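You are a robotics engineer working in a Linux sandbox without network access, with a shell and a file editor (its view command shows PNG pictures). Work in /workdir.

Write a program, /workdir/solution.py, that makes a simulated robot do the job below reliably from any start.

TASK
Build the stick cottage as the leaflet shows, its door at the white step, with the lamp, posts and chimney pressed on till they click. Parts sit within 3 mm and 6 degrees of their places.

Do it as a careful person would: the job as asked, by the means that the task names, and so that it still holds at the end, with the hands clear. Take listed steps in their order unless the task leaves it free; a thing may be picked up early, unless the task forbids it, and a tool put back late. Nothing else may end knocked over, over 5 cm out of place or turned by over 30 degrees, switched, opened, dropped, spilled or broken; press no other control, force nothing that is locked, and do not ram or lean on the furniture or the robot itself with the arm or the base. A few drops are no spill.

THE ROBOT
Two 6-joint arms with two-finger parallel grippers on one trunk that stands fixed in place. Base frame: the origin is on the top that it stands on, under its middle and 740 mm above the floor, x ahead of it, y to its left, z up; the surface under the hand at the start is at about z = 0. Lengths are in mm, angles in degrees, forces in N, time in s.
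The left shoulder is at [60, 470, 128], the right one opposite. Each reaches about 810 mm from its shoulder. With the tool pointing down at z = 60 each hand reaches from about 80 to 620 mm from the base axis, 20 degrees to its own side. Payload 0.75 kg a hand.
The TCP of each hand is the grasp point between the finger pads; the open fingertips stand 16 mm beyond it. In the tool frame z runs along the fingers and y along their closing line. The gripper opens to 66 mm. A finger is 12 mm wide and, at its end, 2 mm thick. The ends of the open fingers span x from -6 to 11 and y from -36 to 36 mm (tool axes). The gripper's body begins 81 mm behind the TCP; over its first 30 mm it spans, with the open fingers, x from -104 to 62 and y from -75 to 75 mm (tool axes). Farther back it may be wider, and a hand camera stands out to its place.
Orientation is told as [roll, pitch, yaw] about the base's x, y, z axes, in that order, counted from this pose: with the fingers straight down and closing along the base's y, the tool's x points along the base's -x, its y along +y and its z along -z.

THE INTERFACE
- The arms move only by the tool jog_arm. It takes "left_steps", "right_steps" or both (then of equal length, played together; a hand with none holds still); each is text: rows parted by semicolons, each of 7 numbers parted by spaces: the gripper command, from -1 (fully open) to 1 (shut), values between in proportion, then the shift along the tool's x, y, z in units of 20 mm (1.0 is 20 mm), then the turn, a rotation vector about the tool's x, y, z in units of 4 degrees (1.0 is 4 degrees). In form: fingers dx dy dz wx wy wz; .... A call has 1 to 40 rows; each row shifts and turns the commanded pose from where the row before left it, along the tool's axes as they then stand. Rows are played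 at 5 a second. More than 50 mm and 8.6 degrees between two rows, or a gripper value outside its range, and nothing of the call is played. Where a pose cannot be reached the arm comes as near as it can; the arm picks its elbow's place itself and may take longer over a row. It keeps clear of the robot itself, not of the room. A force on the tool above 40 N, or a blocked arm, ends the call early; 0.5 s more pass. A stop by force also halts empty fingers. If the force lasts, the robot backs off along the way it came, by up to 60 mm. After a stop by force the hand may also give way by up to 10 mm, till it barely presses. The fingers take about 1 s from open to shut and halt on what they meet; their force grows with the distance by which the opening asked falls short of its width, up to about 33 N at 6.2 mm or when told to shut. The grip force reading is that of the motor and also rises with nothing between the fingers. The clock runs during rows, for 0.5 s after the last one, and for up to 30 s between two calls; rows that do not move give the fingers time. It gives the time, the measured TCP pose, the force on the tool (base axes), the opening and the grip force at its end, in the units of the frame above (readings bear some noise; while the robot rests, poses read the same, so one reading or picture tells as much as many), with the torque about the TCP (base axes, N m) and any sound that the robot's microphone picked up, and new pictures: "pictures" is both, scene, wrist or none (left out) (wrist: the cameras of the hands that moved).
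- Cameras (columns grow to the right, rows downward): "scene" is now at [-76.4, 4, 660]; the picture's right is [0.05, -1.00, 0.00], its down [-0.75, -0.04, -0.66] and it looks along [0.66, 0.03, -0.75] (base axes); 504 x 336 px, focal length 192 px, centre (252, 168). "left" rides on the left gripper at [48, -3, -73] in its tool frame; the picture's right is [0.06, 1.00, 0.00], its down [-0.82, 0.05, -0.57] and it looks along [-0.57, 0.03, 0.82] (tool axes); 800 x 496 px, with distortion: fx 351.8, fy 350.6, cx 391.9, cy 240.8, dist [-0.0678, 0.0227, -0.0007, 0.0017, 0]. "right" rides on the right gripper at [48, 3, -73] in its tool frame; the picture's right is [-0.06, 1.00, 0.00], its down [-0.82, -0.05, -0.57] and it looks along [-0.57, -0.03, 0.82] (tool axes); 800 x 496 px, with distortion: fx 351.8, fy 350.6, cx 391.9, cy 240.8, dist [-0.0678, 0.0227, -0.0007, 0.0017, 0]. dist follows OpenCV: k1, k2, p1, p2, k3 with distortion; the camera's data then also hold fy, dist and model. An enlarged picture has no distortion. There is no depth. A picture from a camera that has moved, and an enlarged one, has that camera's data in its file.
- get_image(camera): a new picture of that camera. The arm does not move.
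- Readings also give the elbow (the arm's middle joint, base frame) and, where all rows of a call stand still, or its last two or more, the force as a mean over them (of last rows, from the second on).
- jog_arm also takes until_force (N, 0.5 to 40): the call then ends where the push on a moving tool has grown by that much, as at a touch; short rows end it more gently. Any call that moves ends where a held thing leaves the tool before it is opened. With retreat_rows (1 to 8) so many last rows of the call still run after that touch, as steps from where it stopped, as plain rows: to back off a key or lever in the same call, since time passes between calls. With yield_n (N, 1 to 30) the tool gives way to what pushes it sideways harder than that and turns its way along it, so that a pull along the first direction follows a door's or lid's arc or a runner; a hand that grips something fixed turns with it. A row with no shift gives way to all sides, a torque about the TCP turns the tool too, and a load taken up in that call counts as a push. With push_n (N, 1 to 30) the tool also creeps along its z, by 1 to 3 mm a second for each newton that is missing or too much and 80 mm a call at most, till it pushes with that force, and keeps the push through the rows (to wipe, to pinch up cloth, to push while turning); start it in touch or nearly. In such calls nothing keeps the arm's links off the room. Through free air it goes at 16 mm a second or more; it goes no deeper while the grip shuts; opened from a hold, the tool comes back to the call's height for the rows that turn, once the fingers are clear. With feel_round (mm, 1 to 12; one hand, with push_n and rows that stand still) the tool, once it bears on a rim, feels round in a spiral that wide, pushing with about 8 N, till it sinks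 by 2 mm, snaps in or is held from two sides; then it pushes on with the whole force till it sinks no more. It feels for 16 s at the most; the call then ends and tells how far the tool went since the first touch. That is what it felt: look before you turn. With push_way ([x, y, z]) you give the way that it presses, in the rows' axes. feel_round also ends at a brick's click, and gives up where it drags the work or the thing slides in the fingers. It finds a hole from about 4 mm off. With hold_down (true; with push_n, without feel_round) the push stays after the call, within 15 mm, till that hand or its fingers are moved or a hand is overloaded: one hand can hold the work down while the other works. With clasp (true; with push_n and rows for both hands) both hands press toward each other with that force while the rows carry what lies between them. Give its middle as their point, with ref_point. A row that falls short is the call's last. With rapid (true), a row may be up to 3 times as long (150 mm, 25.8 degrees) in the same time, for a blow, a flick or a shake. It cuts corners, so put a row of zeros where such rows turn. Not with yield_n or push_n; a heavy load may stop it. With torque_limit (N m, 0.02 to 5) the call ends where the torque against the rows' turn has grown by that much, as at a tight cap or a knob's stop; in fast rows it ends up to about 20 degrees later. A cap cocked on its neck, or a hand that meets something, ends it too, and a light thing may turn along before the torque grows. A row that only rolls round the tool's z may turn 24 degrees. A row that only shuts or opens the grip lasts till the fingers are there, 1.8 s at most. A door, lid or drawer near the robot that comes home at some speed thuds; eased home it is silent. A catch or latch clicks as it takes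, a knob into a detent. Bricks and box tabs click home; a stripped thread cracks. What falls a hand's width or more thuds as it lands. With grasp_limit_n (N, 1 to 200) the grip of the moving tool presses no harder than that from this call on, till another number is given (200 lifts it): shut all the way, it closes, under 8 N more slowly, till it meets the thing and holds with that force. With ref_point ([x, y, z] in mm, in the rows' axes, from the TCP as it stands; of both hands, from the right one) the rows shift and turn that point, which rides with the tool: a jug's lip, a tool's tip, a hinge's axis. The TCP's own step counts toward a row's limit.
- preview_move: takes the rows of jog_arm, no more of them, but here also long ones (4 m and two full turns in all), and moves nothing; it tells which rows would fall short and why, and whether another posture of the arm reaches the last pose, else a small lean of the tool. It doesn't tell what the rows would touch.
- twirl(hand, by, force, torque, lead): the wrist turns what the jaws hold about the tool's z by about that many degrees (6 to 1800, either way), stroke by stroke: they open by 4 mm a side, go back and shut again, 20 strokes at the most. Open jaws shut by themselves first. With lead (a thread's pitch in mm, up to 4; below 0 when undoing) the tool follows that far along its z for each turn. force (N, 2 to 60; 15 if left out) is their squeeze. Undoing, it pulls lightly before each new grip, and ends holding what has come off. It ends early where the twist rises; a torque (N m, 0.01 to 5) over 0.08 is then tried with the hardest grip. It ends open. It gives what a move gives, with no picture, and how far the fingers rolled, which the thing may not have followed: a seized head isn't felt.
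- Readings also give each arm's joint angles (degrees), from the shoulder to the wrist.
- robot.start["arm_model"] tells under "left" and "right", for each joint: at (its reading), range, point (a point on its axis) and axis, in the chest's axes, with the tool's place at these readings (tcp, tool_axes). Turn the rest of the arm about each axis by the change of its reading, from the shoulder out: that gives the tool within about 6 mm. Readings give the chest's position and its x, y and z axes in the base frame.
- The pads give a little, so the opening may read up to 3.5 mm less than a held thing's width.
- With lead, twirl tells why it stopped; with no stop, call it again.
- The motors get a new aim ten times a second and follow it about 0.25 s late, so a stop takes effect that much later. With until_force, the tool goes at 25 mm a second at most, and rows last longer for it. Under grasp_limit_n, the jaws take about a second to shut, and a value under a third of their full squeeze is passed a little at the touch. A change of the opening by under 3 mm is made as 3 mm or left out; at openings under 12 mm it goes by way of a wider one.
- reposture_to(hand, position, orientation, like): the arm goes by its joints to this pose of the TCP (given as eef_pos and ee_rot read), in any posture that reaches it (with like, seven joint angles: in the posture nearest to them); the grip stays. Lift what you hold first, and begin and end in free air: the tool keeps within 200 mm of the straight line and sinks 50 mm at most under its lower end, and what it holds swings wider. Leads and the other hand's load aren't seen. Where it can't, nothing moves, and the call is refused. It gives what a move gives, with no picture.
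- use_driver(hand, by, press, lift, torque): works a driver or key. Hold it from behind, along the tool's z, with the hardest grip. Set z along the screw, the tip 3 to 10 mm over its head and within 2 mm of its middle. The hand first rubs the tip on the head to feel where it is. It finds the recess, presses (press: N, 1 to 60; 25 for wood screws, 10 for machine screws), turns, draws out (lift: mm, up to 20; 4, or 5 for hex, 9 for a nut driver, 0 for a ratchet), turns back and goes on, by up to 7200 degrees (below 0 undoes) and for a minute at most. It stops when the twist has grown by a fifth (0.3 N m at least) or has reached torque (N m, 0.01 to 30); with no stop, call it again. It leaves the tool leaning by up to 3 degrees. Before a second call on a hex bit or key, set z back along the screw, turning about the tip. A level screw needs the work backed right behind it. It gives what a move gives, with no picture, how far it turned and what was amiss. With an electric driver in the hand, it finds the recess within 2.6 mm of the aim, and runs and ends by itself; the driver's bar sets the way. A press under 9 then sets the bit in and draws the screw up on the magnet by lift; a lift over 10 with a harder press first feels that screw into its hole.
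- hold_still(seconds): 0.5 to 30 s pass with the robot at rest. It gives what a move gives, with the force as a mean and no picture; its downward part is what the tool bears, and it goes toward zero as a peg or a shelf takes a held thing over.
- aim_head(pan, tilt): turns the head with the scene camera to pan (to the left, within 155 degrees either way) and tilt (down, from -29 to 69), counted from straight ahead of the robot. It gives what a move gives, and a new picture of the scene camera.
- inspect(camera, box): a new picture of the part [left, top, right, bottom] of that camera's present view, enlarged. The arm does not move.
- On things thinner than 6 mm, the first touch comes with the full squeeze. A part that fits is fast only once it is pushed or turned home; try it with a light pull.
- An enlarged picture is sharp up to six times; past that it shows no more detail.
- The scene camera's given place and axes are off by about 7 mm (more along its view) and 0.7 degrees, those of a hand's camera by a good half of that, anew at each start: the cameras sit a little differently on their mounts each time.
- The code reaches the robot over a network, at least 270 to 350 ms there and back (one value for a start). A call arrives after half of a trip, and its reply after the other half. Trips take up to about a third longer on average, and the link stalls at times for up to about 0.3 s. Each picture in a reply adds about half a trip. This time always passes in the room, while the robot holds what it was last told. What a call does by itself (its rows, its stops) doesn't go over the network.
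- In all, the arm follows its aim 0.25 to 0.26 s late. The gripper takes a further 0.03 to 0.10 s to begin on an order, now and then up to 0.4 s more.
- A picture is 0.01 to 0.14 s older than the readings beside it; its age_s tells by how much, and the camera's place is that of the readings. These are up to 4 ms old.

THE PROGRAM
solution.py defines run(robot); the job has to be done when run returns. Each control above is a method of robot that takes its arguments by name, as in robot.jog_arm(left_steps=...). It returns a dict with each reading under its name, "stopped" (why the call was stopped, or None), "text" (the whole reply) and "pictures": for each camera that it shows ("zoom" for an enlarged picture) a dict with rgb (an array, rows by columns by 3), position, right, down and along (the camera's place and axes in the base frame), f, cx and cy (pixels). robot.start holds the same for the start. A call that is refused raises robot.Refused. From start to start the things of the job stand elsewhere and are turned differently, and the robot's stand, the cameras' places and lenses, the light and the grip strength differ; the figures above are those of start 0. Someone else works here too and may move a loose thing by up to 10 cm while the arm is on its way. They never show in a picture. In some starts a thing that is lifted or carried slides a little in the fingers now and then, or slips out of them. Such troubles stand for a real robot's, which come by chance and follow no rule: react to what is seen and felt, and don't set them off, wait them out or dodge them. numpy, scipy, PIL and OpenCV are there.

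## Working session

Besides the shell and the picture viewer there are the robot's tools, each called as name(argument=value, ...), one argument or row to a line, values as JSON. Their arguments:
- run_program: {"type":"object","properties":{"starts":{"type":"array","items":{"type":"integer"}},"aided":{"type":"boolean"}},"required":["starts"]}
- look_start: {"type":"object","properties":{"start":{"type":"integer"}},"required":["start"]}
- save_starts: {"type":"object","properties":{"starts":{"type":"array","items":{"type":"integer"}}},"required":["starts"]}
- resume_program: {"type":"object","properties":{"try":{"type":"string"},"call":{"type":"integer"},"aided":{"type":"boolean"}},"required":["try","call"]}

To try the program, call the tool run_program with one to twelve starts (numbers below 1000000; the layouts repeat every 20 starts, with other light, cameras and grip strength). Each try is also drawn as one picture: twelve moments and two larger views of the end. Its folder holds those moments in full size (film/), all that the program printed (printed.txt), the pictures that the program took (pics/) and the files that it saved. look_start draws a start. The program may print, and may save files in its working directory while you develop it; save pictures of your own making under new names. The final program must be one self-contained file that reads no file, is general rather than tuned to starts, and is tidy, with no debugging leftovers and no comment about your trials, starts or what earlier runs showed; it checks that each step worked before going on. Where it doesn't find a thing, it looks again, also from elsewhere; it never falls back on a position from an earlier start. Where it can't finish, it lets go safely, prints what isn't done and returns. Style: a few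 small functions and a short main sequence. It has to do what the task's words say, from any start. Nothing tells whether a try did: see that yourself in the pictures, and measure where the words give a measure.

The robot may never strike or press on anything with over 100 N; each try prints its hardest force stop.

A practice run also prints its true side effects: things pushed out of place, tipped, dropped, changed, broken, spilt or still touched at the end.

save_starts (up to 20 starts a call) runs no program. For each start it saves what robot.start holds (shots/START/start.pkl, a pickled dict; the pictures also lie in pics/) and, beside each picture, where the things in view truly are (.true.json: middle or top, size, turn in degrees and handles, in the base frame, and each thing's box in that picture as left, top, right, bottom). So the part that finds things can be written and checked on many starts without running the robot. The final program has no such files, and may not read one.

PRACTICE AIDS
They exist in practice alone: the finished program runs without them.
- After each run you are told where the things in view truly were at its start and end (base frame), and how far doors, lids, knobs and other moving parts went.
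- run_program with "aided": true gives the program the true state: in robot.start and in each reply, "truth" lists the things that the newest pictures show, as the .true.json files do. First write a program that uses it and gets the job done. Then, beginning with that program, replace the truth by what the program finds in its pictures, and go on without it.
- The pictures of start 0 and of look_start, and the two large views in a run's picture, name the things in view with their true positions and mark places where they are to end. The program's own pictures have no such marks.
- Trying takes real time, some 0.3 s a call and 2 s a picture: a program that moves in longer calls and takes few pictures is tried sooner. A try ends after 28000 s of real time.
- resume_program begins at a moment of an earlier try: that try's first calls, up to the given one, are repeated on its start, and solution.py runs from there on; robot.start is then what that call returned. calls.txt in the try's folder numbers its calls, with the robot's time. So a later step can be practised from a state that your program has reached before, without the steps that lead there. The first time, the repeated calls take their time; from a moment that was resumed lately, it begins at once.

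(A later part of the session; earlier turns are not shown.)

```bash
cd /workdir; cat dev/p6_job.py
```

```text
# ---------------------------------------------------------------- the job

def plan(site, hand, part):
    """The most upright grasp with which the arm reaches the part and its place, and the place as it is then turned."""
    kind = part.kind
    for lean in range(0, 60, 5):
        found = []
        for grasp in (kind.grasp(yaw, lean) for yaw in kind.yaws):
            start = part.pose @ grasp
            if hand.elbow_at(at(z=55) @ start) < 35 or site.gap(moved(start, gripper(kind.width + 20).points), hand, part) < 4:
                continue
            for place in (part.place @ at(yaw=turn) for turn in kind.turns):
                end = part.base.pose @ place @ grasp
                elbow = hand.elbow_at(at(z=kind.depth + 16) @ end)
                if elbow >= 40 and site.gap(moved(end, gripper(kind.width + 12).points), hand, part) > 1:
                    found.append((norm(step(start, end)[3:]) / 90 + end[0, 0] + start[0, 0] / 2 - elbow / 30, grasp, place))
        if found:
            print('=====', part.name, 'lean', lean, 't', hand.reply['time'])  #dbg
            return min(found, key=lambda each: each[0])[1:]
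    raise Trouble("the arm reaches it with no grasp")


def check_grip(hand, part):
    if not max(part.kind.width - 4, 0.6) < hand.width < part.kind.width + 2:
        raise Setback("it is not in the fingers")


def descend(hand, goal, height):
    """Settles at this height over the goal, and goes straight down to it."""
    for _ in range(4):
        hand.come_in(at(z=height) @ goal, (0, 0, -1))
        miss = apart(hand.pose, goal)
        if norm(miss[:2]) < 1.2:
            break
    hand.go(at(z=miss[2]) @ hand.pose, pace=6)


def take(site, hand, part):
    """Picks the part up and notes how it sits in the fingers."""
    part.grasp, part.place = plan(site, hand, part)
    hand.grip(part.kind.width + 20)
    height = part.shape.corners[:, 2].max() - part.grasp[2, 3] + 10
    site.travel(hand, at(z=height + 10) @ part.pose @ part.grasp)
    site.spot(hand, part, 3)
    descend(hand, part.pose @ part.grasp, height)
    site.spot(hand, part, 1)
    print('  at grasp', step(part.pose @ part.grasp, hand.pose))  #dbg
    hand.grip(0)
    check_grip(hand, part)
    part.home = part.pose
    part.pose = fit(part.shape, part.pose, [1.5, 1.5, 0.3, 1, 1, 1.5], [hand.look()], site.around(part))[0]
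    hand.load, part.held = part, inv(hand.pose) @ part.pose
    print('  held', step(inv(part.grasp), part.held), 'w', hand.width)  #dbg
    hand.go(at(z=20) @ hand.pose, pace=6)


def release(hand):
    """Opens the fingers a little and draws them back."""
    hand.grip(hand.load.kind.width + 12)
    hand.load = None
    hand.go(hand.pose @ at(z=-45), pace=8)


def measure(site, hand, part, hanging=True):
    """Looks where the part's base is, and how the part has slid and turned between the flat pads."""
    check_grip(hand, part)
    part.pose = hand.pose @ part.held
    views = site.views(hand, moved(part.pose, [0, 0, 10]))
    site.track(part.base, views)
    pads = at(z=-part.kind.reach)
    slid = step(pads, part.held @ part.grasp @ pads) * [1, 0.5, 1, 0, 1, 0]
    expected = hand.pose @ pads @ twist(slid) @ inv(part.grasp @ pads)
    play, drops = (2, (0, 4, 8, 12, -4)) if hanging else (0.2, (0,))
    fits = [fit(part.shape, expected @ at(z=-drop), [play, 0.5, play, 0.6, 3, 0.6], views, site.around(part), part.grasp @ pads)
            for drop in drops]
    part.pose, share = best((pose, share - norm(step(expected, pose)) / 300) for pose, share in fits)
    print('     held change', step(hand.pose @ part.held, part.pose), round(share, 2), len(fits))  #dbg
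    keep(part.name, views, [(part.shape, part.pose), (part.base.shape, part.base.pose)], site.around(part))  #dbg
    collect('measure' if hanging else 'in', site, part, views)  #dbg
    if share < 0.35:
        raise Setback("it is not made out in the fingers")
    part.held = inv(hand.pose) @ part.pose


def off_by(hand, part):
    """How far the held part is from its place, by the arm's readings."""
    return apart(part.goal, hand.pose @ part.held)


def way_in(part):
    """The poses through which a part goes into the mouth of its seat. A wall goes in corner by corner."""
    top = part.goal @ at(z=part.kind.depth)
    if part.shape is not WALL:
        return [top @ at(z=4), top @ at(z=-5)]
    side = 1 if part.held[0, 0] > 0 else -1
    tilted = [top @ twist([side * x, 0, z, 0, side * 5, 0]) @ at(-side * 40.5) for x, z in ((39, 4), (41.2, -8))]
    return [*tilted, top @ at(z=-12)]


def line_up(site, hand, part):
    """Brings the part just over its seat, till the cameras find it there."""
    def miss():
        return apart(hand.pose @ part.held, way_in(part)[0])

    measure(site, hand, part)
    print('   by sight  ', miss())  #dbg
    way = apart(*way_in(part)[:2])[:3]
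    change = miss()
    for attempt in range(16):
        hand.come_in(shifted(hand.pose @ part.held, change) @ inv(part.held), way / norm(way))
        limit = np.array([1, 1, 3, 1.3, 1.3, 1.3]) * (0.6 + 0.03 * attempt) * (1 if part.shape in (WALL, ROOF) else 1.4)
        print('   by reading', miss())  #dbg
        if (abs(miss()) < limit).all():
            measure(site, hand, part)
            print('   by sight  ', miss())  #dbg
            if (abs(miss()) < limit).all():
                return
        change = miss() * np.where(abs(miss()) > limit, np.where(abs(miss()) > 2 * limit, 1, 0.75), [0.5, 0.5, 0.5, 0, 0, 0])
    raise Setback("the hand does not settle over its seat")


def enter(hand, part):
    """Lowers the lined-up part into the mouth of its seat, and slides it lightly about while it hangs on the edge."""
    first, *rest = way_in(part)
    off = at(z=first[2, 3] - part.pose[2, 3]) @ part.pose @ inv(first)
    hand.go(*[off @ pose @ inv(part.held) for pose in rest], pace=2.5)
    print('  in', off_by(hand, part))  #dbg
    for i in range(1, 8):
        height = off_by(hand, part)[2]
        if height < part.kind.caught - 0.5:
            return
        aside = 0.3 * np.sqrt(i) * np.array([np.cos(2.4 * i), np.sin(2.4 * i)])
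        hand.go(part.goal @ at(*aside, height - 1.3) @ inv(part.held), pace=1)
        print('  STIRRED', off_by(hand, part))  #dbg


def is_caught(site, hand, part):
    """Whether the cameras find the part in the mouth of its seat; a wall has to be in both grooves."""
    measure(site, hand, part, hanging=False)
    print('  in by sight', off_by(hand, part))  #dbg
    if part.shape is WALL:
        ends = moved(inv(part.goal) @ part.pose, [(-40.5, 0, 0), (40.5, 0, 0)])
        print('  ends', ends.ravel())  #dbg
        return abs(ends[:, 1]).max() < 2.2 and ends[:, 2].max() < part.kind.depth - 4
    return off_by(hand, part)[2] < part.kind.caught


def send_home(site, hand, part, clicks):
    """Takes the part from the mouth of its seat to the bottom, pressing harder till so many clicks hold."""
    if part.shape is WALL:
        hand.go(part.goal @ at(z=1) @ inv(part.held), pace=5)
    print('  down', off_by(hand, part))  #dbg
    if part.name == 'chimney': save_state(site, 'in')  #dbg
    for force in (5, 15, 18, 21, 24, 27, 27) * part.kind.clicks:
        if site.clicks < clicks and norm(off_by(hand, part)[:3]) < 12:
            hand.press(force, part.held[:3, 3])
            print('  press', force, off_by(hand, part))  #dbg


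def put(site, hand, part):
    """Carries the held part to its place, seats it and lets go. One that clicks has to be heard."""
    site.travel(hand, at(z=12) @ way_in(part)[0] @ inv(part.held))
    snaps, clicks = hand.snaps, site.clicks + 1
    for _ in range(8):
        line_up(site, hand, part)
        if part.name in ('chimney', 'door wall'): save_state(site, 'lined ' + part.name)  #dbg
        enter(hand, part)
        if part.kind.clicks and hand.snaps > snaps or is_caught(site, hand, part):
            send_home(site, hand, part, clicks)
        if hand.snaps > snaps if part.kind.clicks else off_by(hand, part)[2] < min(part.kind.caught, 7):
            part.pose = part.goal
            return release(hand)
        print('  AGAIN')  #dbg
        hand.go(at(z=part.kind.depth + 16 - off_by(hand, part)[2]) @ hand.pose, pace=4)
    raise Trouble("it does not go into its seat")


def confirm(site, hand, part):
    """Whether the part, now let go, sits at its place."""
    views = site.views(hand, moved(part.pose, [0, 0, 30]))
    site.track(part.base, views)
    pose, share = fit(part.shape, part.goal, [1.5, 1.5, 2, 1.5, 1.5, 2], views, site.around(part))
    miss = step(part.goal, pose)
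    print('  FINAL', part.name, miss, round(share, 2))  #dbg
    keep(part.name + ' final', views, [(part.shape, pose), (part.base.shape, part.base.pose)], site.around(part))  #dbg
    collect('final', site, part, views)  #dbg
    if part.kind.clicks or share > 0.4 and norm(miss[:3]) < 3.5 and norm(miss[3:]) < 5:
        part.pose = part.goal
        return True
    if share < 0.4:
        raise Setback("it is not seen at its place")
    part.pose = pose
    return False


def recover(site, hand, part):
    """After a setback: looks for the part's base if the part is still held, and else for the part."""
    try:
        check_grip(hand, part)
    except Setback:
        hand.load = None
        hand.grip(part.kind.width + 20)
    truth(site, (part.name.split()[-1], 'plot'))  #dbg
    if not hand.load:
        return site.find(hand, part)
    site.stand_by(hand)
    try:
        site.track(part.base, site.views(hand, part.base.pose[:3, 3]))
    except Setback:
        site.find(hand, site.plot)


def build_in(site, part):
    hand = site.hands[part.hand]
    site.stand_by(hand.other)
    for _ in range(5):
        try:
            if not hand.load:
                take(site, hand, part)
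            put(site, hand, part)
            if confirm(site, hand, part):
                return site.add(part)
        except Setback as setback:
            print(f"Looking again, for with the {part.name} {setback}.")
            recover(site, hand, part)
    raise Trouble("it could not be put in place")


def clear_away(site, hand):
    """Sets what the hand still holds down where it came from, and parks the hand."""
    if hand.load:
        goal = hand.load.home @ inv(hand.load.held)
        site.travel(hand, at(z=30) @ goal)
        descend(hand, goal, 18)
        release(hand)
    site.stand_by(hand)


def run(robot):
    site = Site(robot)
    try:
        site.survey()
        while site.todo:
            build_in(site, site.todo[0])
    except (Trouble, robot.Refused) as trouble:
        print(f"Stopped at the {site.todo[0].name}: {trouble}. Not built in:", ", ".join(part.name for part in site.todo))
    for hand in site.hands.values():
        with suppress(Trouble, robot.Refused):
            clear_away(site, hand)
    print('CLICKS', site.clicks, 't', hand.reply['time']); save_moves(site)  #dbg
```

```bash
cd /workdir; ./mk; cat lg; ls runs | tail -5
```

```text
#!/bin/bash
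# condensed log
python3 - "$@" <<'P'
import sys,re
for d in sys.argv[1:]:
    print('#####',d); n=0; m=0; out=''
    for l in open(f'/workdir/runs/{d}/printed.txt'):
        l=re.sub(r'\s+',' ',l).replace('[ ','[').strip()
        if l.startswith('by reading'): n+=1; continue
        if l.startswith('by sight'): m+=1; continue
        if l.startswith('plot'):
            if float(l.split()[-1])<0.6: out+=' {'+l+'}'
            continue
        if l.startswith('held change'):
            v=[float(x) for x in re.findall(r'-?\d+\.\d*',l)]
            if max(map(abs,v[:6]))>1.8 or v[6]<0.55: out+=' {'+l+'}'
            continue
        if n: out+=f' <{n}/{m}>'; n=m=0
        l=re.sub(r'-?\d+\.\d+',lambda x:x.group() if l.startswith(('seen','FINAL','held','plot')) and ']' not in l[x.end():] else f'{float(x.group()):.1f}',l)
        if l.startswith('====='): print(out); out=l[6:]+':'; continue
        if l.startswith('seen'): out+=' seen'+l.split(']')[1]; continue
        if l.startswith(('at grasp','in by','STATE','held [','ends')) : continue
        if l.startswith(('press','ease')):
            v=[float(x) for x in re.findall(r'-?\d+\.\d*',l)]
            out+=' p'+l.split()[1]+(f'({v[0]:.1f},{v[1]:.1f},{v[2]:.1f})' if max(map(abs,v[:3]))>2 else ''); continue
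        if l.startswith('!!'): out+=' !'+re.sub(r"!! \S+ (None )?|\['heard: |'\] w.*",'',l); continue
        if l.startswith('down'):
            if 'wall' in out[:20]: out+=' '+' '.join(l.split()[:4])+']'
            continue
        if l.startswith(('in [','STIRRED')): out+=' '+' '.join(l.split()[:4])+']'; continue
        if l.startswith('FINAL'): out+=' FINAL '+l[l.index('['):]; continue
        out+=' | '+(l[:200] if not l.startswith('held') else l.split(']')[1])
    print(out)
P
047_start2012
048_start3011
048_start3012
048_start3013
048_start3019
```

run_program(
  starts=[4000,4001,4002,4003,4004,4005],
)

```text
start 4000: the program ran to its end; ended at 863 s after 394 calls; force stops 0; side effects: none; picture: runs/049_start4000/film.png
truly, at the start (base frame, mm): cottage plot middle [367.0, -6.0, 29.0], turned -89.0 degrees; plain wall middle [422.0, 300.0, 54.0], turned 1.0 degrees; window wall middle [306.0, 238.0, 54.0], turned 1.0 degrees; window wall middle [435.0, -320.0, 54.0], turned 1.0 degrees; door wall middle [318.0, -322.0, 54.0], turned 1.0 degrees; cottage roof middle [416.0, -200.0, 50.0], turned -89.0 degrees; battery puck lamp middle [280.0, -158.0, 32.0], turned -89.0 degrees; grooved post middle [319.0, 118.0, 59.0], turned -89.0 degrees; grooved post middle [409.0, 120.0, 59.0], turned -89.0 degrees; grooved post middle [318.0, 173.0, 59.0], turned -89.0 degrees; grooved post middle [408.0, 175.0, 59.0], turned -89.0 degrees; chimney stack middle [282.0, -243.0, 34.0], turned -89.0 degrees; blue craft board middle [367.0, -6.0, 16.0], turned -89.0 degrees; stick cottage leaflet middle [647.0, -46.0, 133.0], turned -90.0 degrees
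truly, at the end (base frame, mm): cottage plot middle [362.0, -2.0, 29.0], turned -88.0 degrees; plain wall middle [407.0, -1.0, 68.0], turned -88.0 degrees; window wall middle [360.0, 43.0, 68.0], turned 2.0 degrees; window wall middle [364.0, -47.0, 68.0], turned 2.0 degrees; door wall middle [318.0, -4.0, 68.0], turned 92.0 degrees; cottage roof middle [362.0, -3.0, 125.0], turned -88.0 degrees; battery puck lamp middle [362.0, -2.0, 46.0], turned -88.0 degrees; grooved post middle [319.0, -49.0, 63.0], turned -87.0 degrees; grooved post middle [409.0, -46.0, 63.0], turned -88.0 degrees; grooved post middle [316.0, 41.0, 63.0], turned -87.0 degrees; grooved post middle [405.0, 44.0, 63.0], turned -88.0 degrees; chimney stack middle [363.0, -34.0, 160.0], turned -88.0 degrees; blue craft board middle [367.0, -6.0, 16.0], turned -89.0 degrees; stick cottage leaflet middle [647.0, -46.0, 133.0], turned -90.0 degrees
 [-0.56  0.57  2.56 -0.05  0.19 -0.06]
     plot plot [-3.93  4.29  1.08] 1 0.7
  FINAL door wall [ 0.41 -0.51 -0.1  -0.55  0.01 -0.03] 0.92
===== roof lean 15 t 719.4
  seen [-0.   -0.24 -0.09 -0.15  0.01 -0.05] 0.92 0.0
  seen [ 0.05  0.36  0.05  0.25 -0.02  0.02] 0.93 0.0
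  at grasp [ 0.11 -1.57 -1.    0.16  0.29  0.11]
  held [-0.07  0.79 -0.59  0.39  0.11 -0.18] w 5.1
     plot plot [-4.02  4.16  0.92] 1 0.78
     held change [ 0.21 -0.05  0.45 -0.03 -0.18 -0.01] 0.73 5
   by sight   [  0.98   0.85 -11.97   0.21   0.05   0.04]
   by reading [-0.91 -0.59  0.92  0.2  -0.15  0.42]
   by reading [ 1.17 -0.15  1.21  0.2  -0.15  0.13]
   by reading [-1.73  1.    0.53  0.11  0.14  0.31]
   by reading [ 0.16 -0.14 -0.99  0.09 -0.24 -0.  ]
     plot plot [-3.88  4.23  0.98] 1 0.76
     held change [-0.12 -0.31 -0.13 -0.01  0.02  0.01] 0.76 5
   by sight   [ 0.46  0.34 -0.82  0.13 -0.26  0.06]
  in [ 0.53 -1.32  0.82 -0.34 -0.01 -0.37]
     plot plot [-3.81  4.22  1.04] 1 0.77
     held change [ 0.09  0.13  0.05  0.1  -0.05  0.02] 0.76 1
  in by sight [ 0.59 -1.1   0.94 -0.22 -0.08 -0.39]
  down [ 0.59 -1.1   0.94 -0.22 -0.08 -0.39]
     plot plot [-3.79  4.2   1.1 ] 1 0.83
  FINAL roof [ 0.14 -0.87  0.14  0.13 -0.04 -0.27] 0.81
===== chimney lean 5 t 791.1
  seen [ 0.08  0.06 -0.04  0.12 -0.15 -0.07] 0.87 0.0
  seen [-0.02 -0.02 -0.18 -0.21  0.    0.  ] 0.87 0.0
  at grasp [-0.84 -0.33  0.25 -0.35 -0.08  0.03]
  held [ 0.1  -0.86  0.74 -0.05 -0.12 -0.23] w 16.7
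     plot roof [-3.57  3.4   0.85] 1 0.72
     held change [-0.04 -0.26  0.64  0.44  0.01  0.07] 0.87 5
   by sight   [  1.42   1.17 -11.82  -0.2   -0.32  -0.32]
   by reading [-1.25 -0.57  1.59  0.02  0.06  0.26]
   by reading [-0.22  0.01  1.3  -0.17  0.26  0.38]
     plot roof [-3.62  3.37  0.86] 1 0.72
     held change [ 0.01 -0.02 -0.02 -0.04  0.02 -0.24] 0.81 5
   by sight   [-0.3  -0.08  1.31 -0.13  0.25  0.65]
  STATE lined chimney 834.7
  in [-0.11  0.64  5.    0.14 -0.15 -0.36]
     plot roof [-3.62  3.38  0.86] 1 0.68
     held change [ 0.01 -0.1   0.02 -0.13  0.13 -0.14] 0.82 1
  in by sight [-0.07  0.45  5.03  0.01 -0.03 -0.5 ]
  down [-0.07  0.45  5.03  0.01 -0.03 -0.5 ]
  STATE in 840.5
  press 5 [-0.96 -0.79  4.58 -0.57  0.59 -0.44]
  press 15 [-1.55 -1.01  4.52 -1.06  1.   -0.4 ]
      !! 848.6 None ['heard: snap'] w 16.7
  press 18 [-1.55 -0.54  2.27 -1.54  1.51 -0.25]
     plot roof [-4.96  3.02  1.17] 1 0.71
  FINAL chimney [ 0.01 -0.05  0.39 -0.03 -0.21 -0.2 ] 0.86
CLICKS 6 t 861.9

start 4001: the program ran to its end; ended at 894 s after 407 calls; force stops 0; side effects: none; picture: runs/049_start4001/film.png
truly, at the start (base frame, mm): cottage plot middle [315.0, 52.0, 29.0], turned -90.0 degrees; plain wall middle [376.0, 357.0, 54.0], turned 0.0 degrees; window wall middle [259.0, 296.0, 54.0], turned 0.0 degrees; window wall middle [378.0, -263.0, 54.0], turned 0.0 degrees; door wall middle [261.0, -264.0, 54.0], turned 0.0 degrees; cottage roof middle [361.0, -143.0, 50.0], turned -90.0 degrees; battery puck lamp middle [226.0, -99.0, 32.0], turned -90.0 degrees; grooved post middle [270.0, 176.0, 59.0], turned -90.0 degrees; grooved post middle [360.0, 177.0, 59.0], turned -90.0 degrees; grooved post middle [269.0, 231.0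, 59.0], turned -90.0 degrees; grooved post middle [359.0, 232.0, 59.0], turned -90.0 degrees; chimney stack middle [226.0, -184.0, 34.0], turned -90.0 degrees; blue craft board middle [315.0, 52.0, 16.0], turned -90.0 degrees; stick cottage leaflet middle [587.0, -18.0, 133.0], turned -90.0 degrees
truly, at the end (base frame, mm): cottage plot middle [314.0, 55.0, 29.0], turned -89.0 degrees; plain wall middle [359.0, 55.0, 68.0], turned 91.0 degrees; window wall middle [313.0, 100.0, 68.0], turned 1.0 degrees; window wall middle [314.0, 10.0, 68.0], turned 1.0 degrees; door wall middle [268.0, 53.0, 68.0], turned 91.0 degrees; cottage roof middle [315.0, 55.0, 125.0], turned -89.0 degrees; battery puck lamp middle [314.0, 55.0, 46.0], turned -87.0 degrees; grooved post middle [269.0, 9.0, 63.0], turned -89.0 degrees; grooved post middle [359.0, 10.0, 63.0], turned -89.0 degrees; grooved post middle [268.0, 99.0, 63.0], turned -88.0 degrees; grooved post middle [358.0, 100.0, 63.0], turned -90.0 degrees; chimney stack middle [315.0, 24.0, 160.0], turned -89.0 degrees; blue craft board middle [315.0, 52.0, 16.0], turned -90.0 degrees; stick cottage leaflet middle [587.0, -18.0, 133.0], turned -90.0 degrees
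0.06), (array([  62.92, -136.77,   -2.45]), 0.3, 0.03)]
===== roof lean 20 t 744.9
  seen [-0.23 -0.32  0.03  0.01  0.02 -0.11] 0.92 0.0
  seen [ 0.19  0.46 -0.24  0.18 -0.05  0.04] 0.92 0.0
  at grasp [ 1.02  0.19 -0.37  0.3   0.26  0.11]
  held [-0.12  1.43  0.35  0.23  0.22  0.03] w 5.0
     plot plot [-1.45  2.5   0.59] 1 0.79
     held change [ 0.3  -0.35  0.27 -0.1  -0.25 -0.12] 0.77 5
   by sight   [ -2.13  -0.28 -11.98   0.35   0.16  -0.11]
   by reading [ 1.    0.25  1.04  0.21 -0.19  0.54]
   by reading [ 0.3   0.57  1.64  0.31 -0.2   0.45]
     plot plot [-1.27  2.63  0.74] 1 0.8
     held change [-0.12 -0.06  0.13  0.06  0.05 -0.02] 0.81 5
   by sight   [ 0.7   0.7   1.45  0.24 -0.26  0.62]
   by reading [-0.02 -0.43  1.19 -0.06 -0.24  0.51]
     plot plot [-1.29  2.64  0.74] 1 0.78
     held change [ 0.22 -0.16 -0.01 -0.11 -0.1  -0.06] 0.74 5
   by sight   [-0.31 -0.2   1.21  0.07 -0.14  0.58]
  in [ 0.07 -0.31  3.39 -0.17  0.14 -0.54]
     plot plot [-1.24  2.61  0.73] 1 0.78
     held change [ 0.01  0.05  0.1   0.04 -0.01  0.  ] 0.74 1
  in by sight [ 0.04 -0.23  3.54 -0.12  0.13 -0.52]
  down [ 0.04 -0.23  3.54 -0.12  0.13 -0.52]
     plot plot [-1.27  2.68  0.8 ] 1 0.83
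  FINAL roof [ 0.14  0.07  0.19  0.06 -0.11 -0.62] 0.83
===== chimney lean 15 t 822.6
  seen [ 0.03  0.08 -0.23  0.    0.13 -0.03] 0.9 0.0
  seen [-0.04  0.14 -0.13 -0.33 -0.08  0.07] 0.9 0.0
  at grasp [-0.06  1.1  -0.45 -0.38 -0.5  -0.6 ]
  held [-0.08  0.64  0.57 -0.71  0.31  0.07] w 17.0
     plot roof [-1.05  2.76  0.21] 1 0.72
     held change [ 0.21 -0.46  0.72  0.62 -0.2  -0.93] 0.88 5
   by sight   [-1.    3.16 -8.74 -0.36 -0.13  0.58]
   by reading [ 0.1  -0.29  0.03  0.05 -0.06  0.09]
     plot roof [-1.06  2.79  0.26] 1 0.71
     held change [ 0.04  0.   -0.09 -0.08 -0.14  0.1 ] 0.82 5
   by sight   [ 0.08 -0.23  0.11  0.13  0.08  0.04]
  STATE lined chimney 866.1
  in [-0.12  0.32  8.2   0.26 -0.3  -0.14]
  STIRRED [0.05 0.76 7.95 0.16 0.   0.33]
  STIRRED [ 0.26 -0.8   1.47 -0.22  0.11 -0.32]
     plot roof [-0.6   2.24  0.3 ] 1 0.71
     held change [-0.04 -0.08  0.03 -0.12  0.12  0.1 ] 0.82 1
  in by sight [-0.26 -0.34  1.53 -0.34  0.23 -0.26]
  down [-0.26 -0.34  1.53 -0.34  0.23 -0.26]
  STATE in 875.4
  press 5 [ 0.24 -0.1   1.42 -0.24  0.22 -0.35]
      !! 880.7 None ['heard: snap'] w 17.0
  press 15 [ 0.43  0.35  0.52 -0.14  0.22 -0.35]
     plot roof [-0.21  2.77  0.42] 1 0.75
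  FINAL chimney [-0.04  0.02  0.35  0.08  0.03 -0.35] 0.84
CLICKS 6 t 893.3

start 4002: the program ran to its end; ended at 719 s after 345 calls; force stops 0; side effects: none; picture: runs/049_start4002/film.png
truly, at the start (base frame, mm): cottage plot middle [317.0, 17.0, 29.0], turned -89.0 degrees; plain wall middle [375.0, 323.0, 54.0], turned 1.0 degrees; window wall middle [259.0, 261.0, 54.0], turned 1.0 degrees; window wall middle [384.0, -297.0, 54.0], turned 1.0 degrees; door wall middle [267.0, -299.0, 54.0], turned 1.0 degrees; cottage roof middle [365.0, -178.0, 50.0], turned -89.0 degrees; battery puck lamp middle [230.0, -135.0, 32.0], turned -89.0 degrees; grooved post middle [270.0, 141.0, 59.0], turned -89.0 degrees; grooved post middle [360.0, 142.0, 59.0], turned -89.0 degrees; grooved post middle [270.0, 196.0, 59.0], turned -89.0 degrees; grooved post middle [360.0, 197.0, 59.0], turned -89.0 degrees; chimney stack middle [231.0, -220.0, 34.0], turned -89.0 degrees; blue craft board middle [317.0, 17.0, 16.0], turned -89.0 degrees; stick cottage leaflet middle [589.0, 16.0, 133.0], turned -90.0 degrees
truly, at the end (base frame, mm): cottage plot middle [314.0, 20.0, 29.0], turned -90.0 degrees; plain wall middle [359.0, 20.0, 68.0], turned -90.0 degrees; window wall middle [314.0, 65.0, 68.0], turned 0.0 degrees; window wall middle [314.0, -25.0, 68.0], turned 0.0 degrees; door wall middle [269.0, 19.0, 68.0], turned 90.0 degrees; cottage roof middle [313.0, 20.0, 125.0], turned -90.0 degrees; battery puck lamp middle [314.0, 20.0, 46.0], turned -90.0 degrees; grooved post middle [269.0, -25.0, 63.0], turned -89.0 degrees; grooved post middle [359.0, -25.0, 63.0], turned -89.0 degrees; grooved post middle [269.0, 65.0, 63.0],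 turned -89.0 degrees; grooved post middle [359.0, 65.0, 63.0], turned -91.0 degrees; chimney stack middle [313.0, -11.0, 160.0], turned -90.0 degrees; blue craft board middle [317.0, 17.0, 16.0], turned -89.0 degrees; stick cottage leaflet middle [589.0, 16.0, 133.0], turned -90.0 degrees

  in by sight [ 0.3   0.53 58.1  -0.02 -0.04 -0.26]
  ends [-39.97  -0.12  58.11  41.03  -0.48  58.08]
  down [-0.61  1.02  0.18  0.08  0.05  0.  ]
     plot plot [-2.86  3.61 -0.41] 1 0.71
  FINAL door wall [ 0.07  0.38 -0.21 -0.07  0.06  0.1 ] 0.86
===== roof lean 10 t 595.1
  seen [ 0.08 -0.12 -0.29 -0.15 -0.09 -0.  ] 0.94 0.0
  seen [ 0.02  0.21 -0.03  0.21  0.06  0.03] 0.95 0.0
  at grasp [ 0.66 -0.59 -0.55  0.11 -0.08 -0.14]
  held [ 0.03  0.92  0.09 -0.    0.1  -0.05] w 5.0
     plot plot [-2.99  3.32 -0.67] 1 0.77
     held change [ 0.09 -0.11  0.31  0.02 -0.06  0.13] 0.77 5
   by sight   [ -0.71  -1.16 -10.63   0.09   0.05  -0.69]
   by reading [0.45 1.51 2.54 0.28 0.26 0.39]
   by reading [-0.06 -0.59 -0.73  0.08  0.27  0.5 ]
     plot plot [-2.89  3.37 -0.64] 1 0.74
     held change [-0.25 -0.07 -0.05  0.02  0.15  0.1 ] 0.78 5
   by sight   [ 0.42 -0.45 -0.62  0.06  0.1   0.43]
  in [-1.37 -0.25  1.83 -0.36  0.01 -0.09]
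     plot plot [-2.81  3.41 -0.53] 1 0.77
     held change [ 0.15 -0.11  0.08  0.02 -0.03  0.  ] 0.78 1
  in by sight [-1.29 -0.38  1.93 -0.35 -0.04 -0.18]
  down [-1.29 -0.38  1.93 -0.35 -0.04 -0.18]
     plot plot [-2.79  3.47 -0.51] 1 0.81
  FINAL roof [-1.29 -0.42  0.13  0.1  -0.08 -0.08] 0.81
===== chimney lean 5 t 648.8
  seen [-0.17  0.05 -0.04  0.23  0.17  0.04] 0.91 0.0
  seen [ 0.09  0.14 -0.14 -0.01 -0.15  0.32] 0.88 0.0
  at grasp [-0.    0.22 -0.32 -0.26 -0.31  0.38]
  held [ 0.11 -0.27 -0.2  -0.57  0.17 -0.32] w 16.9
     plot roof [-4.2   3.08 -0.59] 1 0.71
     held change [-0.21 -0.25  0.52  0.25  0.17  0.79] 0.87 5
   by sight   [  0.27   2.63 -10.87  -0.02   0.02  -0.62]
   by reading [-1.4  -1.79 -0.35  0.06  0.03  0.06]
   by reading [ 0.21  0.55  0.57 -0.14 -0.16 -0.07]
     plot roof [-4.19  2.99 -0.56] 1 0.73
     held change [-0.04  0.01  0.02  0.07  0.12  0.41] 0.88 5
   by sight   [ 0.3   0.44  0.58 -0.21 -0.28 -0.44]
  STATE lined chimney 691.9
  in [-0.79 -0.23  7.31  0.4   0.07  0.55]
  STIRRED [ 0.01  0.12  3.54 -0.28  0.3  -0.04]
     plot roof [-4.11  2.61 -0.72] 1 0.72
     held change [ 0.04 -0.03 -0.04 -0.1   0.04 -0.49] 0.81 1
  in by sight [ 0.08  0.42  3.48 -0.38  0.33 -0.37]
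  down [ 0.08  0.42  3.48 -0.38  0.33 -0.37]
  STATE in 699.8
  press 5 [-0.46  0.03  1.59 -0.78  0.45 -0.37]
      !! 705.1 None ['heard: snap'] w 16.9
  press 15 [-0.15  0.98  1.98 -0.68  0.44 -0.37]
     plot roof [-3.96  2.97 -0.68] 1 0.78
  FINAL chimney [-0.26  0.09  0.35  0.07  0.39 -0.34] 0.88
CLICKS 6 t 718.5

start 4003: the program ran to its end; ended at 789 s after 364 calls; force stops 0; side effects: none; picture: runs/049_start4003/film.png
truly, at the start (base frame, mm): cottage plot middle [364.0, -70.0, 29.0], turned -90.0 degrees; plain wall middle [426.0, 235.0, 54.0], turned 0.0 degrees; window wall middle [309.0, 175.0, 54.0], turned 0.0 degrees; window wall middle [426.0, -385.0, 54.0], turned 0.0 degrees; door wall middle [309.0, -385.0, 54.0], turned 0.0 degrees; cottage roof middle [409.0, -265.0, 50.0], turned -90.0 degrees; battery puck lamp middle [274.0, -220.0, 32.0], turned -90.0 degrees; grooved post middle [319.0, 55.0, 59.0], turned -90.0 degrees; grooved post middle [409.0, 55.0, 59.0], turned -90.0 degrees; grooved post middle [319.0, 110.0, 59.0], turned -90.0 degrees; grooved post middle [409.0, 110.0, 59.0], turned -90.0 degrees; chimney stack middle [274.0, -305.0, 34.0], turned -90.0 degrees; blue craft board middle [364.0, -70.0, 16.0], turned -90.0 degrees; stick cottage leaflet middle [643.0, -96.0, 133.0], turned -88.0 degrees
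truly, at the end (base frame, mm): cottage plot middle [362.0, -65.0, 29.0], turned -89.0 degrees; plain wall middle [407.0, -64.0, 68.0], turned -88.0 degrees; window wall middle [361.0, -20.0, 68.0], turned 1.0 degrees; window wall middle [363.0, -110.0, 68.0], turned 1.0 degrees; door wall middle [317.0, -66.0, 68.0], turned 91.0 degrees; cottage roof middle [361.0, -66.0, 125.0], turned -89.0 degrees; battery puck lamp middle [362.0, -65.0, 46.0], turned -88.0 degrees; grooved post middle [319.0, -111.0, 63.0], turned -87.0 degrees; grooved post middle [409.0, -109.0, 63.0], turned -88.0 degrees; grooved post middle [316.0, -21.0, 63.0], turned -88.0 degrees; grooved post middle [406.0, -19.0, 63.0], turned -88.0 degrees; chimney stack middle [362.0, -97.0, 160.0], turned -89.0 degrees; blue craft board middle [364.0, -70.0, 16.0], turned -90.0 degrees; stick cottage leaflet middle [643.0, -96.0, 133.0], turned -88.0 degrees
4 -0.46]
  ends [-40.34   0.64  57.77  40.66  -0.01  57.31]
  down [ 0.15  0.75  1.09  0.06 -0.08 -0.16]
     plot plot [-1.24  4.89  1.43] 1 0.76
  FINAL door wall [ 0.14  0.04 -0.7  -0.09 -0.07 -0.07] 0.9
===== roof lean 0 t 646.7
  seen [-0.01  0.14 -0.08  0.2   0.19 -0.16] 0.87 0.0
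  seen [ 0.07 -0.22 -0.21  0.01 -0.2   0.2 ] 0.85 0.0
  at grasp [-1.    0.35  0.44  0.16 -0.17  0.3 ]
  held [-0.07  1.17  1.14 -0.02 -0.15  0.09] w 5.1
     plot plot [-1.14  4.75  1.44] 1 0.82
     held change [ 0.43  0.39  0.33  0.13 -0.26 -0.06] 0.76 5
   by sight   [  0.88   0.23 -12.21  -0.19   0.32   0.04]
   by reading [-1.32 -1.85  0.39 -0.19  0.11  0.28]
   by reading [0.27 1.61 2.71 0.41 0.22 0.39]
   by reading [-0.73  0.2  -0.69  0.22  0.22  0.47]
   by reading [ 0.49  0.18 -0.1   0.12  0.02  0.38]
     plot plot [-1.57  4.7   1.32] 1 0.81
     held change [-0.35 -0.24 -0.36 -0.01  0.05 -0.02] 0.76 5
   by sight   [ 0.45  0.39  0.35  0.16 -0.04  0.25]
  in [-0.43  0.5   2.15 -0.16  0.04 -0.18]
     plot plot [-1.56  4.69  1.34] 1 0.83
     held change [ 0.02 -0.18  0.32  0.1   0.03 -0.02] 0.75 1
  in by sight [-0.57  0.27  2.54 -0.05  0.08 -0.23]
  down [-0.57  0.27  2.54 -0.05  0.08 -0.23]
     plot plot [-1.54  4.74  1.41] 1 0.86
  FINAL roof [-1.03 -0.22  0.03  0.19 -0.04 -0.29] 0.83
===== chimney lean 0 t 716.3
  seen [ 0.03 -0.17 -0.06 -0.16  0.06  0.18] 0.95 0.0
  seen [-0.08 -0.11 -0.16 -0.1  -0.03  0.04] 0.94 0.0
  at grasp [ 0.67 -0.96  0.42 -0.08 -0.06  0.1 ]
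  held [-0.18 -1.28  0.71  0.11  0.15  0.  ] w 16.9
     plot roof [-2.57  4.32  1.16] 1 0.83
     held change [ 0.01  0.32  0.5   0.34 -0.02  0.17] 0.88 5
   by sight   [-1.48 -0.28 -9.07  0.28 -0.47 -0.18]
   by reading [-0.27 -0.75  0.6  -0.32  0.12  0.07]
     plot roof [-2.56  4.33  1.15] 1 0.83
     held change [-0.   -0.12 -0.21  0.02 -0.01  0.  ] 0.88 5
   by sight   [-0.2  -0.63  0.81 -0.32  0.12  0.07]
  STATE lined chimney 756.9
  in [ 0.85  0.87  7.89  0.43 -0.42 -0.09]
  STIRRED [-0.42  0.3   4.88  0.02  0.17  0.31]
     plot roof [-2.58  4.29  1.15] 1 0.84
     held change [ 0.1   0.02  0.09 -0.08 -0.19 -0.12] 0.89 1
  in by sight [-0.28  0.39  4.93 -0.06 -0.02  0.19]
  down [-0.28  0.39  4.93 -0.06 -0.02  0.19]
  STATE in 764.2
  press 5 [-0.25  0.54  1.23 -0.16  0.18  0.18]
      !! 769.6 None ['heard: snap'] w 16.9
  press 15 [-0.29  0.1   0.03 -0.27  0.28  0.07]
     plot roof [-2.75  4.16  1.19] 1 0.81
  FINAL chimney [ 0.08 -0.    0.22 -0.26 -0.2   0.43] 0.92
CLICKS 6 t 788.0

start 4004: the program ran to its end; ended at 794 s after 370 calls; force stops 0; side effects: none; picture: runs/049_start4004/film.png
truly, at the start (base frame, mm): cottage plot middle [364.0, 80.0, 29.0], turned -90.0 degrees; plain wall middle [426.0, 385.0, 54.0], turned 0.0 degrees; window wall middle [309.0, 325.0, 54.0], turned 0.0 degrees; window wall middle [426.0, -235.0, 54.0], turned 0.0 degrees; door wall middle [309.0, -235.0, 54.0], turned 0.0 degrees; cottage roof middle [409.0, -115.0, 50.0], turned -90.0 degrees; battery puck lamp middle [274.0, -70.0, 32.0], turned -90.0 degrees; grooved post middle [319.0, 205.0, 59.0], turned -90.0 degrees; grooved post middle [409.0, 205.0, 59.0], turned -90.0 degrees; grooved post middle [319.0, 260.0, 59.0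], turned -90.0 degrees; grooved post middle [409.0, 260.0, 59.0], turned -90.0 degrees; chimney stack middle [274.0, -155.0, 34.0], turned -90.0 degrees; blue craft board middle [364.0, 80.0, 16.0], turned -90.0 degrees; stick cottage leaflet middle [638.0, -18.0, 133.0], turned -88.0 degrees
truly, at the end (base frame, mm): cottage plot middle [363.0, 80.0, 29.0], turned -90.0 degrees; plain wall middle [409.0, 80.0, 68.0], turned 90.0 degrees; window wall middle [363.0, 125.0, 68.0], turned 0.0 degrees; window wall middle [364.0, 35.0, 68.0], turned 0.0 degrees; door wall middle [318.0, 79.0, 68.0], turned 90.0 degrees; cottage roof middle [363.0, 79.0, 125.0], turned -90.0 degrees; battery puck lamp middle [363.0, 80.0, 46.0], turned -89.0 degrees; grooved post middle [318.0, 35.0, 63.0], turned -90.0 degrees; grooved post middle [408.0, 35.0, 63.0], turned -90.0 degrees; grooved post middle [318.0, 125.0, 63.0], turned -90.0 degrees; grooved post middle [408.0, 125.0, 63.0], turned -90.0 degrees; chimney stack middle [363.0, 48.0, 160.0], turned -90.0 degrees; blue craft board middle [364.0, 80.0, 16.0], turned -90.0 degrees; stick cottage leaflet middle [638.0, -18.0, 133.0], turned -88.0 degrees
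wall [-0.58  0.4  -0.01  0.01  0.03  0.11] 0.88
===== roof lean 35 t 655.5
  seen [ 0.08 -0.2  -0.03 -0.05 -0.1   0.01] 0.91 0.0
  seen [-0.22  0.53 -0.22  0.17  0.05  0.04] 0.87 0.0
  at grasp [-0.26 -0.97 -0.59  0.26  0.18  0.06]
  held [-0.05  0.42 -0.17  0.17  0.09  0.05] w 5.3
     plot plot [-0.62 -0.77 -0.16] 1 0.79
     held change [ 0.27 -0.51  0.3  -0.15 -0.25 -0.1 ] 0.76 5
   by sight   [ -0.42   1.79 -10.62   0.66   0.18   0.11]
   by reading [-1.19  0.09  2.1   0.07 -0.19  0.15]
   by reading [ 0.04 -0.53  0.39 -0.02 -0.1   0.01]
     plot plot [-0.49 -0.63 -0.11] 1 0.77
     held change [-0.09  0.23 -0.51 -0.09  0.06 -0.05] 0.76 5
   by sight   [ 0.24 -0.64  1.05  0.09 -0.16  0.11]
   by reading [ 0.1  -0.35  0.44 -0.02 -0.32  0.1 ]
     plot plot [-0.48 -0.65 -0.11] 1 0.78
     held change [-0.02 -0.05  0.14  0.07 -0.01 -0.04] 0.79 5
   by sight   [ 0.09 -0.34  0.33 -0.09 -0.31  0.15]
  in [-0.99  0.62  3.53  0.17  0.37 -0.14]
     plot plot [-0.48 -0.71 -0.15] 1 0.79
     held change [ 0.01 -0.15  0.44  0.09  0.02  0.01] 0.78 1
  in by sight [-1.07  0.59  4.09  0.29  0.38 -0.08]
  down [-1.07  0.59  4.09  0.29  0.38 -0.08]
     plot plot [-0.42 -0.61  0.  ] 1 0.81
  FINAL roof [-0.96 -0.17  0.11  0.06 -0.1   0.14] 0.84
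===== chimney lean 30 t 723.7
  seen [-0.06  0.16 -0.29  0.03  0.08  0.26] 0.95 0.0
  seen [ 0.    0.08 -0.03 -0.14  0.11 -0.12] 0.96 0.0
  at grasp [-0.72 -0.91  0.48  0.15 -0.2  -0.05]
  held [-0.2  -1.01  0.55 -0.26 -0.08 -0.55] w 17.5
     plot roof [-1.37 -0.66  0.14] 1 0.79
     held change [ 0.37 -0.37  0.42  0.47 -0.33 -0.92] 0.8 5
   by sight   [-2.91  2.34 -9.01  0.11  0.07  1.3 ]
   by reading [ 0.01 -0.66 -1.89 -0.27 -0.14  0.13]
     plot roof [-1.39 -0.69  0.11] 1 0.79
     held change [-0.02 -0.06 -0.06 -0.26  0.01  0.06] 0.83 5
   by sight   [ 0.07 -0.66 -1.8   0.01 -0.15  0.02]
  STATE lined chimney 764.3
  in [-0.18  0.87  8.12  0.37 -0.14 -0.12]
  STIRRED [-0.17  1.23  7.89  0.17  0.03  0.18]
  STIRRED [ 0.06 -1.72  2.19 -0.63 -0.05  0.02]
     plot roof [-1.13 -1.9   0.23] 1 0.75
     held change [ 0.01 -0.02  0.01 -0.03  0.02  0.01] 0.85 1
  in by sight [-0.27 -0.47  2.18 -0.65 -0.02 -0.09]
  down [-0.27 -0.47  2.18 -0.65 -0.02 -0.09]
  STATE in 774.0
  press 5 [ 0.04  0.28  1.41 -0.46 -0.2  -0.19]
      !! 779.4 None ['heard: snap'] w 17.5
  press 15 [ 0.19  0.66  0.01 -0.46 -0.29 -0.25]
     plot roof [-0.53 -0.83  0.05] 1 0.78
  FINAL chimney [-0.08 -0.06  0.29  0.46 -0.02 -0.26] 0.85
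CLICKS 6 t 792.9

start 4005: the program ran to its end; ended at 817 s after 380 calls; force stops 0; side effects: none; picture: runs/049_start4005/film.png
truly, at the start (base frame, mm): cottage plot middle [264.0, -20.0, 29.0], turned -90.0 degrees; plain wall middle [326.0, 285.0, 54.0], turned 0.0 degrees; window wall middle [209.0, 225.0, 54.0], turned 0.0 degrees; window wall middle [326.0, -335.0, 54.0], turned 0.0 degrees; door wall middle [209.0, -335.0, 54.0], turned 0.0 degrees; cottage roof middle [309.0, -215.0, 50.0], turned -90.0 degrees; battery puck lamp middle [174.0, -170.0, 32.0], turned -90.0 degrees; grooved post middle [219.0, 105.0, 59.0], turned -90.0 degrees; grooved post middle [309.0, 105.0, 59.0], turned -90.0 degrees; grooved post middle [219.0, 160.0, 59.0], turned -90.0 degrees; grooved post middle [309.0, 160.0, 59.0], turned -90.0 degrees; chimney stack middle [174.0, -255.0, 34.0], turned -90.0 degrees; blue craft board middle [264.0, -20.0, 16.0], turned -90.0 degrees; stick cottage leaflet middle [546.0, -7.0, 133.0], turned -91.0 degrees
truly, at the end (base frame, mm): cottage plot middle [262.0, -13.0, 29.0], turned -90.0 degrees; plain wall middle [307.0, -13.0, 68.0], turned -90.0 degrees; window wall middle [262.0, 32.0, 68.0], turned 1.0 degrees; window wall middle [262.0, -58.0, 68.0], turned 0.0 degrees; door wall middle [217.0, -14.0, 68.0], turned 90.0 degrees; cottage roof middle [262.0, -13.0, 125.0], turned -90.0 degrees; battery puck lamp middle [262.0, -13.0, 46.0], turned -90.0 degrees; grooved post middle [217.0, -59.0, 63.0], turned -89.0 degrees; grooved post middle [307.0, -58.0, 63.0], turned -91.0 degrees; grooved post middle [216.0, 31.0, 63.0], turned -89.0 degrees; grooved post middle [306.0, 32.0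, 63.0], turned -90.0 degrees; chimney stack middle [262.0, -44.0, 160.0], turned -91.0 degrees; blue craft board middle [264.0, -20.0, 16.0], turned -90.0 degrees; stick cottage leaflet middle [546.0, -7.0, 133.0], turned -91.0 degrees
06  59.13]
  down [ 0.25  1.36  1.1   0.2  -0.39 -0.37]
     plot plot [-2.54  6.18  0.49] 1 0.7
  FINAL door wall [ 0.35 -0.51  0.79 -0.18  0.1  -0.29] 0.95
===== roof lean 0 t 684.1
  seen [-0.01 -0.18 -0.05 -0.18 -0.02 -0.  ] 0.88 0.0
  seen [ 0.04  0.12 -0.14  0.1  -0.04 -0.09] 0.88 0.0
  at grasp [-0.84  0.41 -2.21  0.04 -0.02  0.18]
  held [ 0.18 -0.8  -1.52  0.07 -0.1  -0.13] w 5.0
     plot plot [-2.64  5.97  0.37] 1 0.77
     held change [-0.34  0.08  0.3   0.16  0.15  0.04] 0.72 5
   by sight   [  1.64  -1.41 -10.29   0.19  -0.27  -0.59]
   by reading [-0.76  0.86  1.97  0.18  0.17  0.25]
   by reading [ 0.3   1.34 -0.75  0.4  -0.03  0.41]
   by reading [-0.36 -0.09  0.68  0.28  0.27  0.31]
     plot plot [-2.69  5.9   0.32] 1 0.76
     held change [-0.11 -0.04  0.24 -0.    0.05  0.05] 0.68 5
   by sight   [-0.24 -0.18  0.38  0.29  0.21  0.21]
  in [-0.5   0.46  3.22 -0.19 -0.2  -0.1 ]
     plot plot [-2.66  5.91  0.38] 1 0.77
     held change [ 0.25 -0.15 -0.05  0.03 -0.1  -0.03] 0.77 1
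  in by sight [-0.2   0.24  3.23 -0.17 -0.32 -0.21]
  down [-0.2   0.24  3.23 -0.17 -0.32 -0.21]
     plot plot [-2.68  5.97  0.32] 1 0.83
  FINAL roof [-0.2   0.24  0.33  0.18  0.03 -0.2 ] 0.82
===== chimney lean 0 t 742.2
  seen [ 0.07  0.13 -0.14  0.04  0.06  0.15] 0.88 0.0
  seen [-0.04  0.11 -0.23 -0.2  -0.2  -0.17] 0.88 0.0
  at grasp [ 1.49 -0.99  1.49 -0.15 -0.24  0.13]
  held [ 0.18  2.23  2.4   0.24 -0.29 -0.13] w 16.7
     plot roof [-2.87  6.1   0.08] 1 0.72
     held change [-0.19 -0.17  0.71  0.56  0.38  0.41] 0.82 5
   by sight   [-0.54  0.17 -9.21 -0.22 -0.43 -0.7 ]
   by reading [ 0.65 -0.04  0.68  0.1  -0.1   0.26]
     plot roof [-2.83  6.04  0.1 ] 1 0.68
     held change [-0.07  0.   -0.16 -0.13  0.03  0.33] 0.8 5
   by sight   [ 0.82 -0.24  0.87  0.21 -0.13 -0.05]
  STATE lined chimney 788.4
  in [-0.67  0.44  7.84 -0.01 -0.06  0.1 ]
  STIRRED [-0.53  0.58  7.85  0.1  -0.16  0.1 ]
  STIRRED [-0.45  0.57  7.9   0.3  -0.06  0.18]
  STIRRED [ 0.17  0.36  1.61 -0.52  0.41  0.06]
     plot roof [-2.81  6.2   0.1 ] 1 0.65
     held change [ 0.17 -0.08  0.15 -0.   -0.28 -0.48] 0.79 1
  in by sight [ 0.38  0.11  1.76 -0.52  0.11 -0.43]
  down [ 0.38  0.11  1.76 -0.52  0.11 -0.43]
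  STATE in 799.0
  press 5 [ 0.87  1.09  1.51 -0.32  0.22 -0.54]
      !! 804.2 None ['heard: snap'] w 16.7
  press 15 [ 0.39  0.86  0.51 -0.43  0.41 -0.56]
     plot roof [-2.51  6.97  0.31] 1 0.73
  FINAL chimney [ 0.15 -0.01  0.5  -0.02 -0.3  -0.8 ] 0.85
CLICKS 6 t 816.7
```

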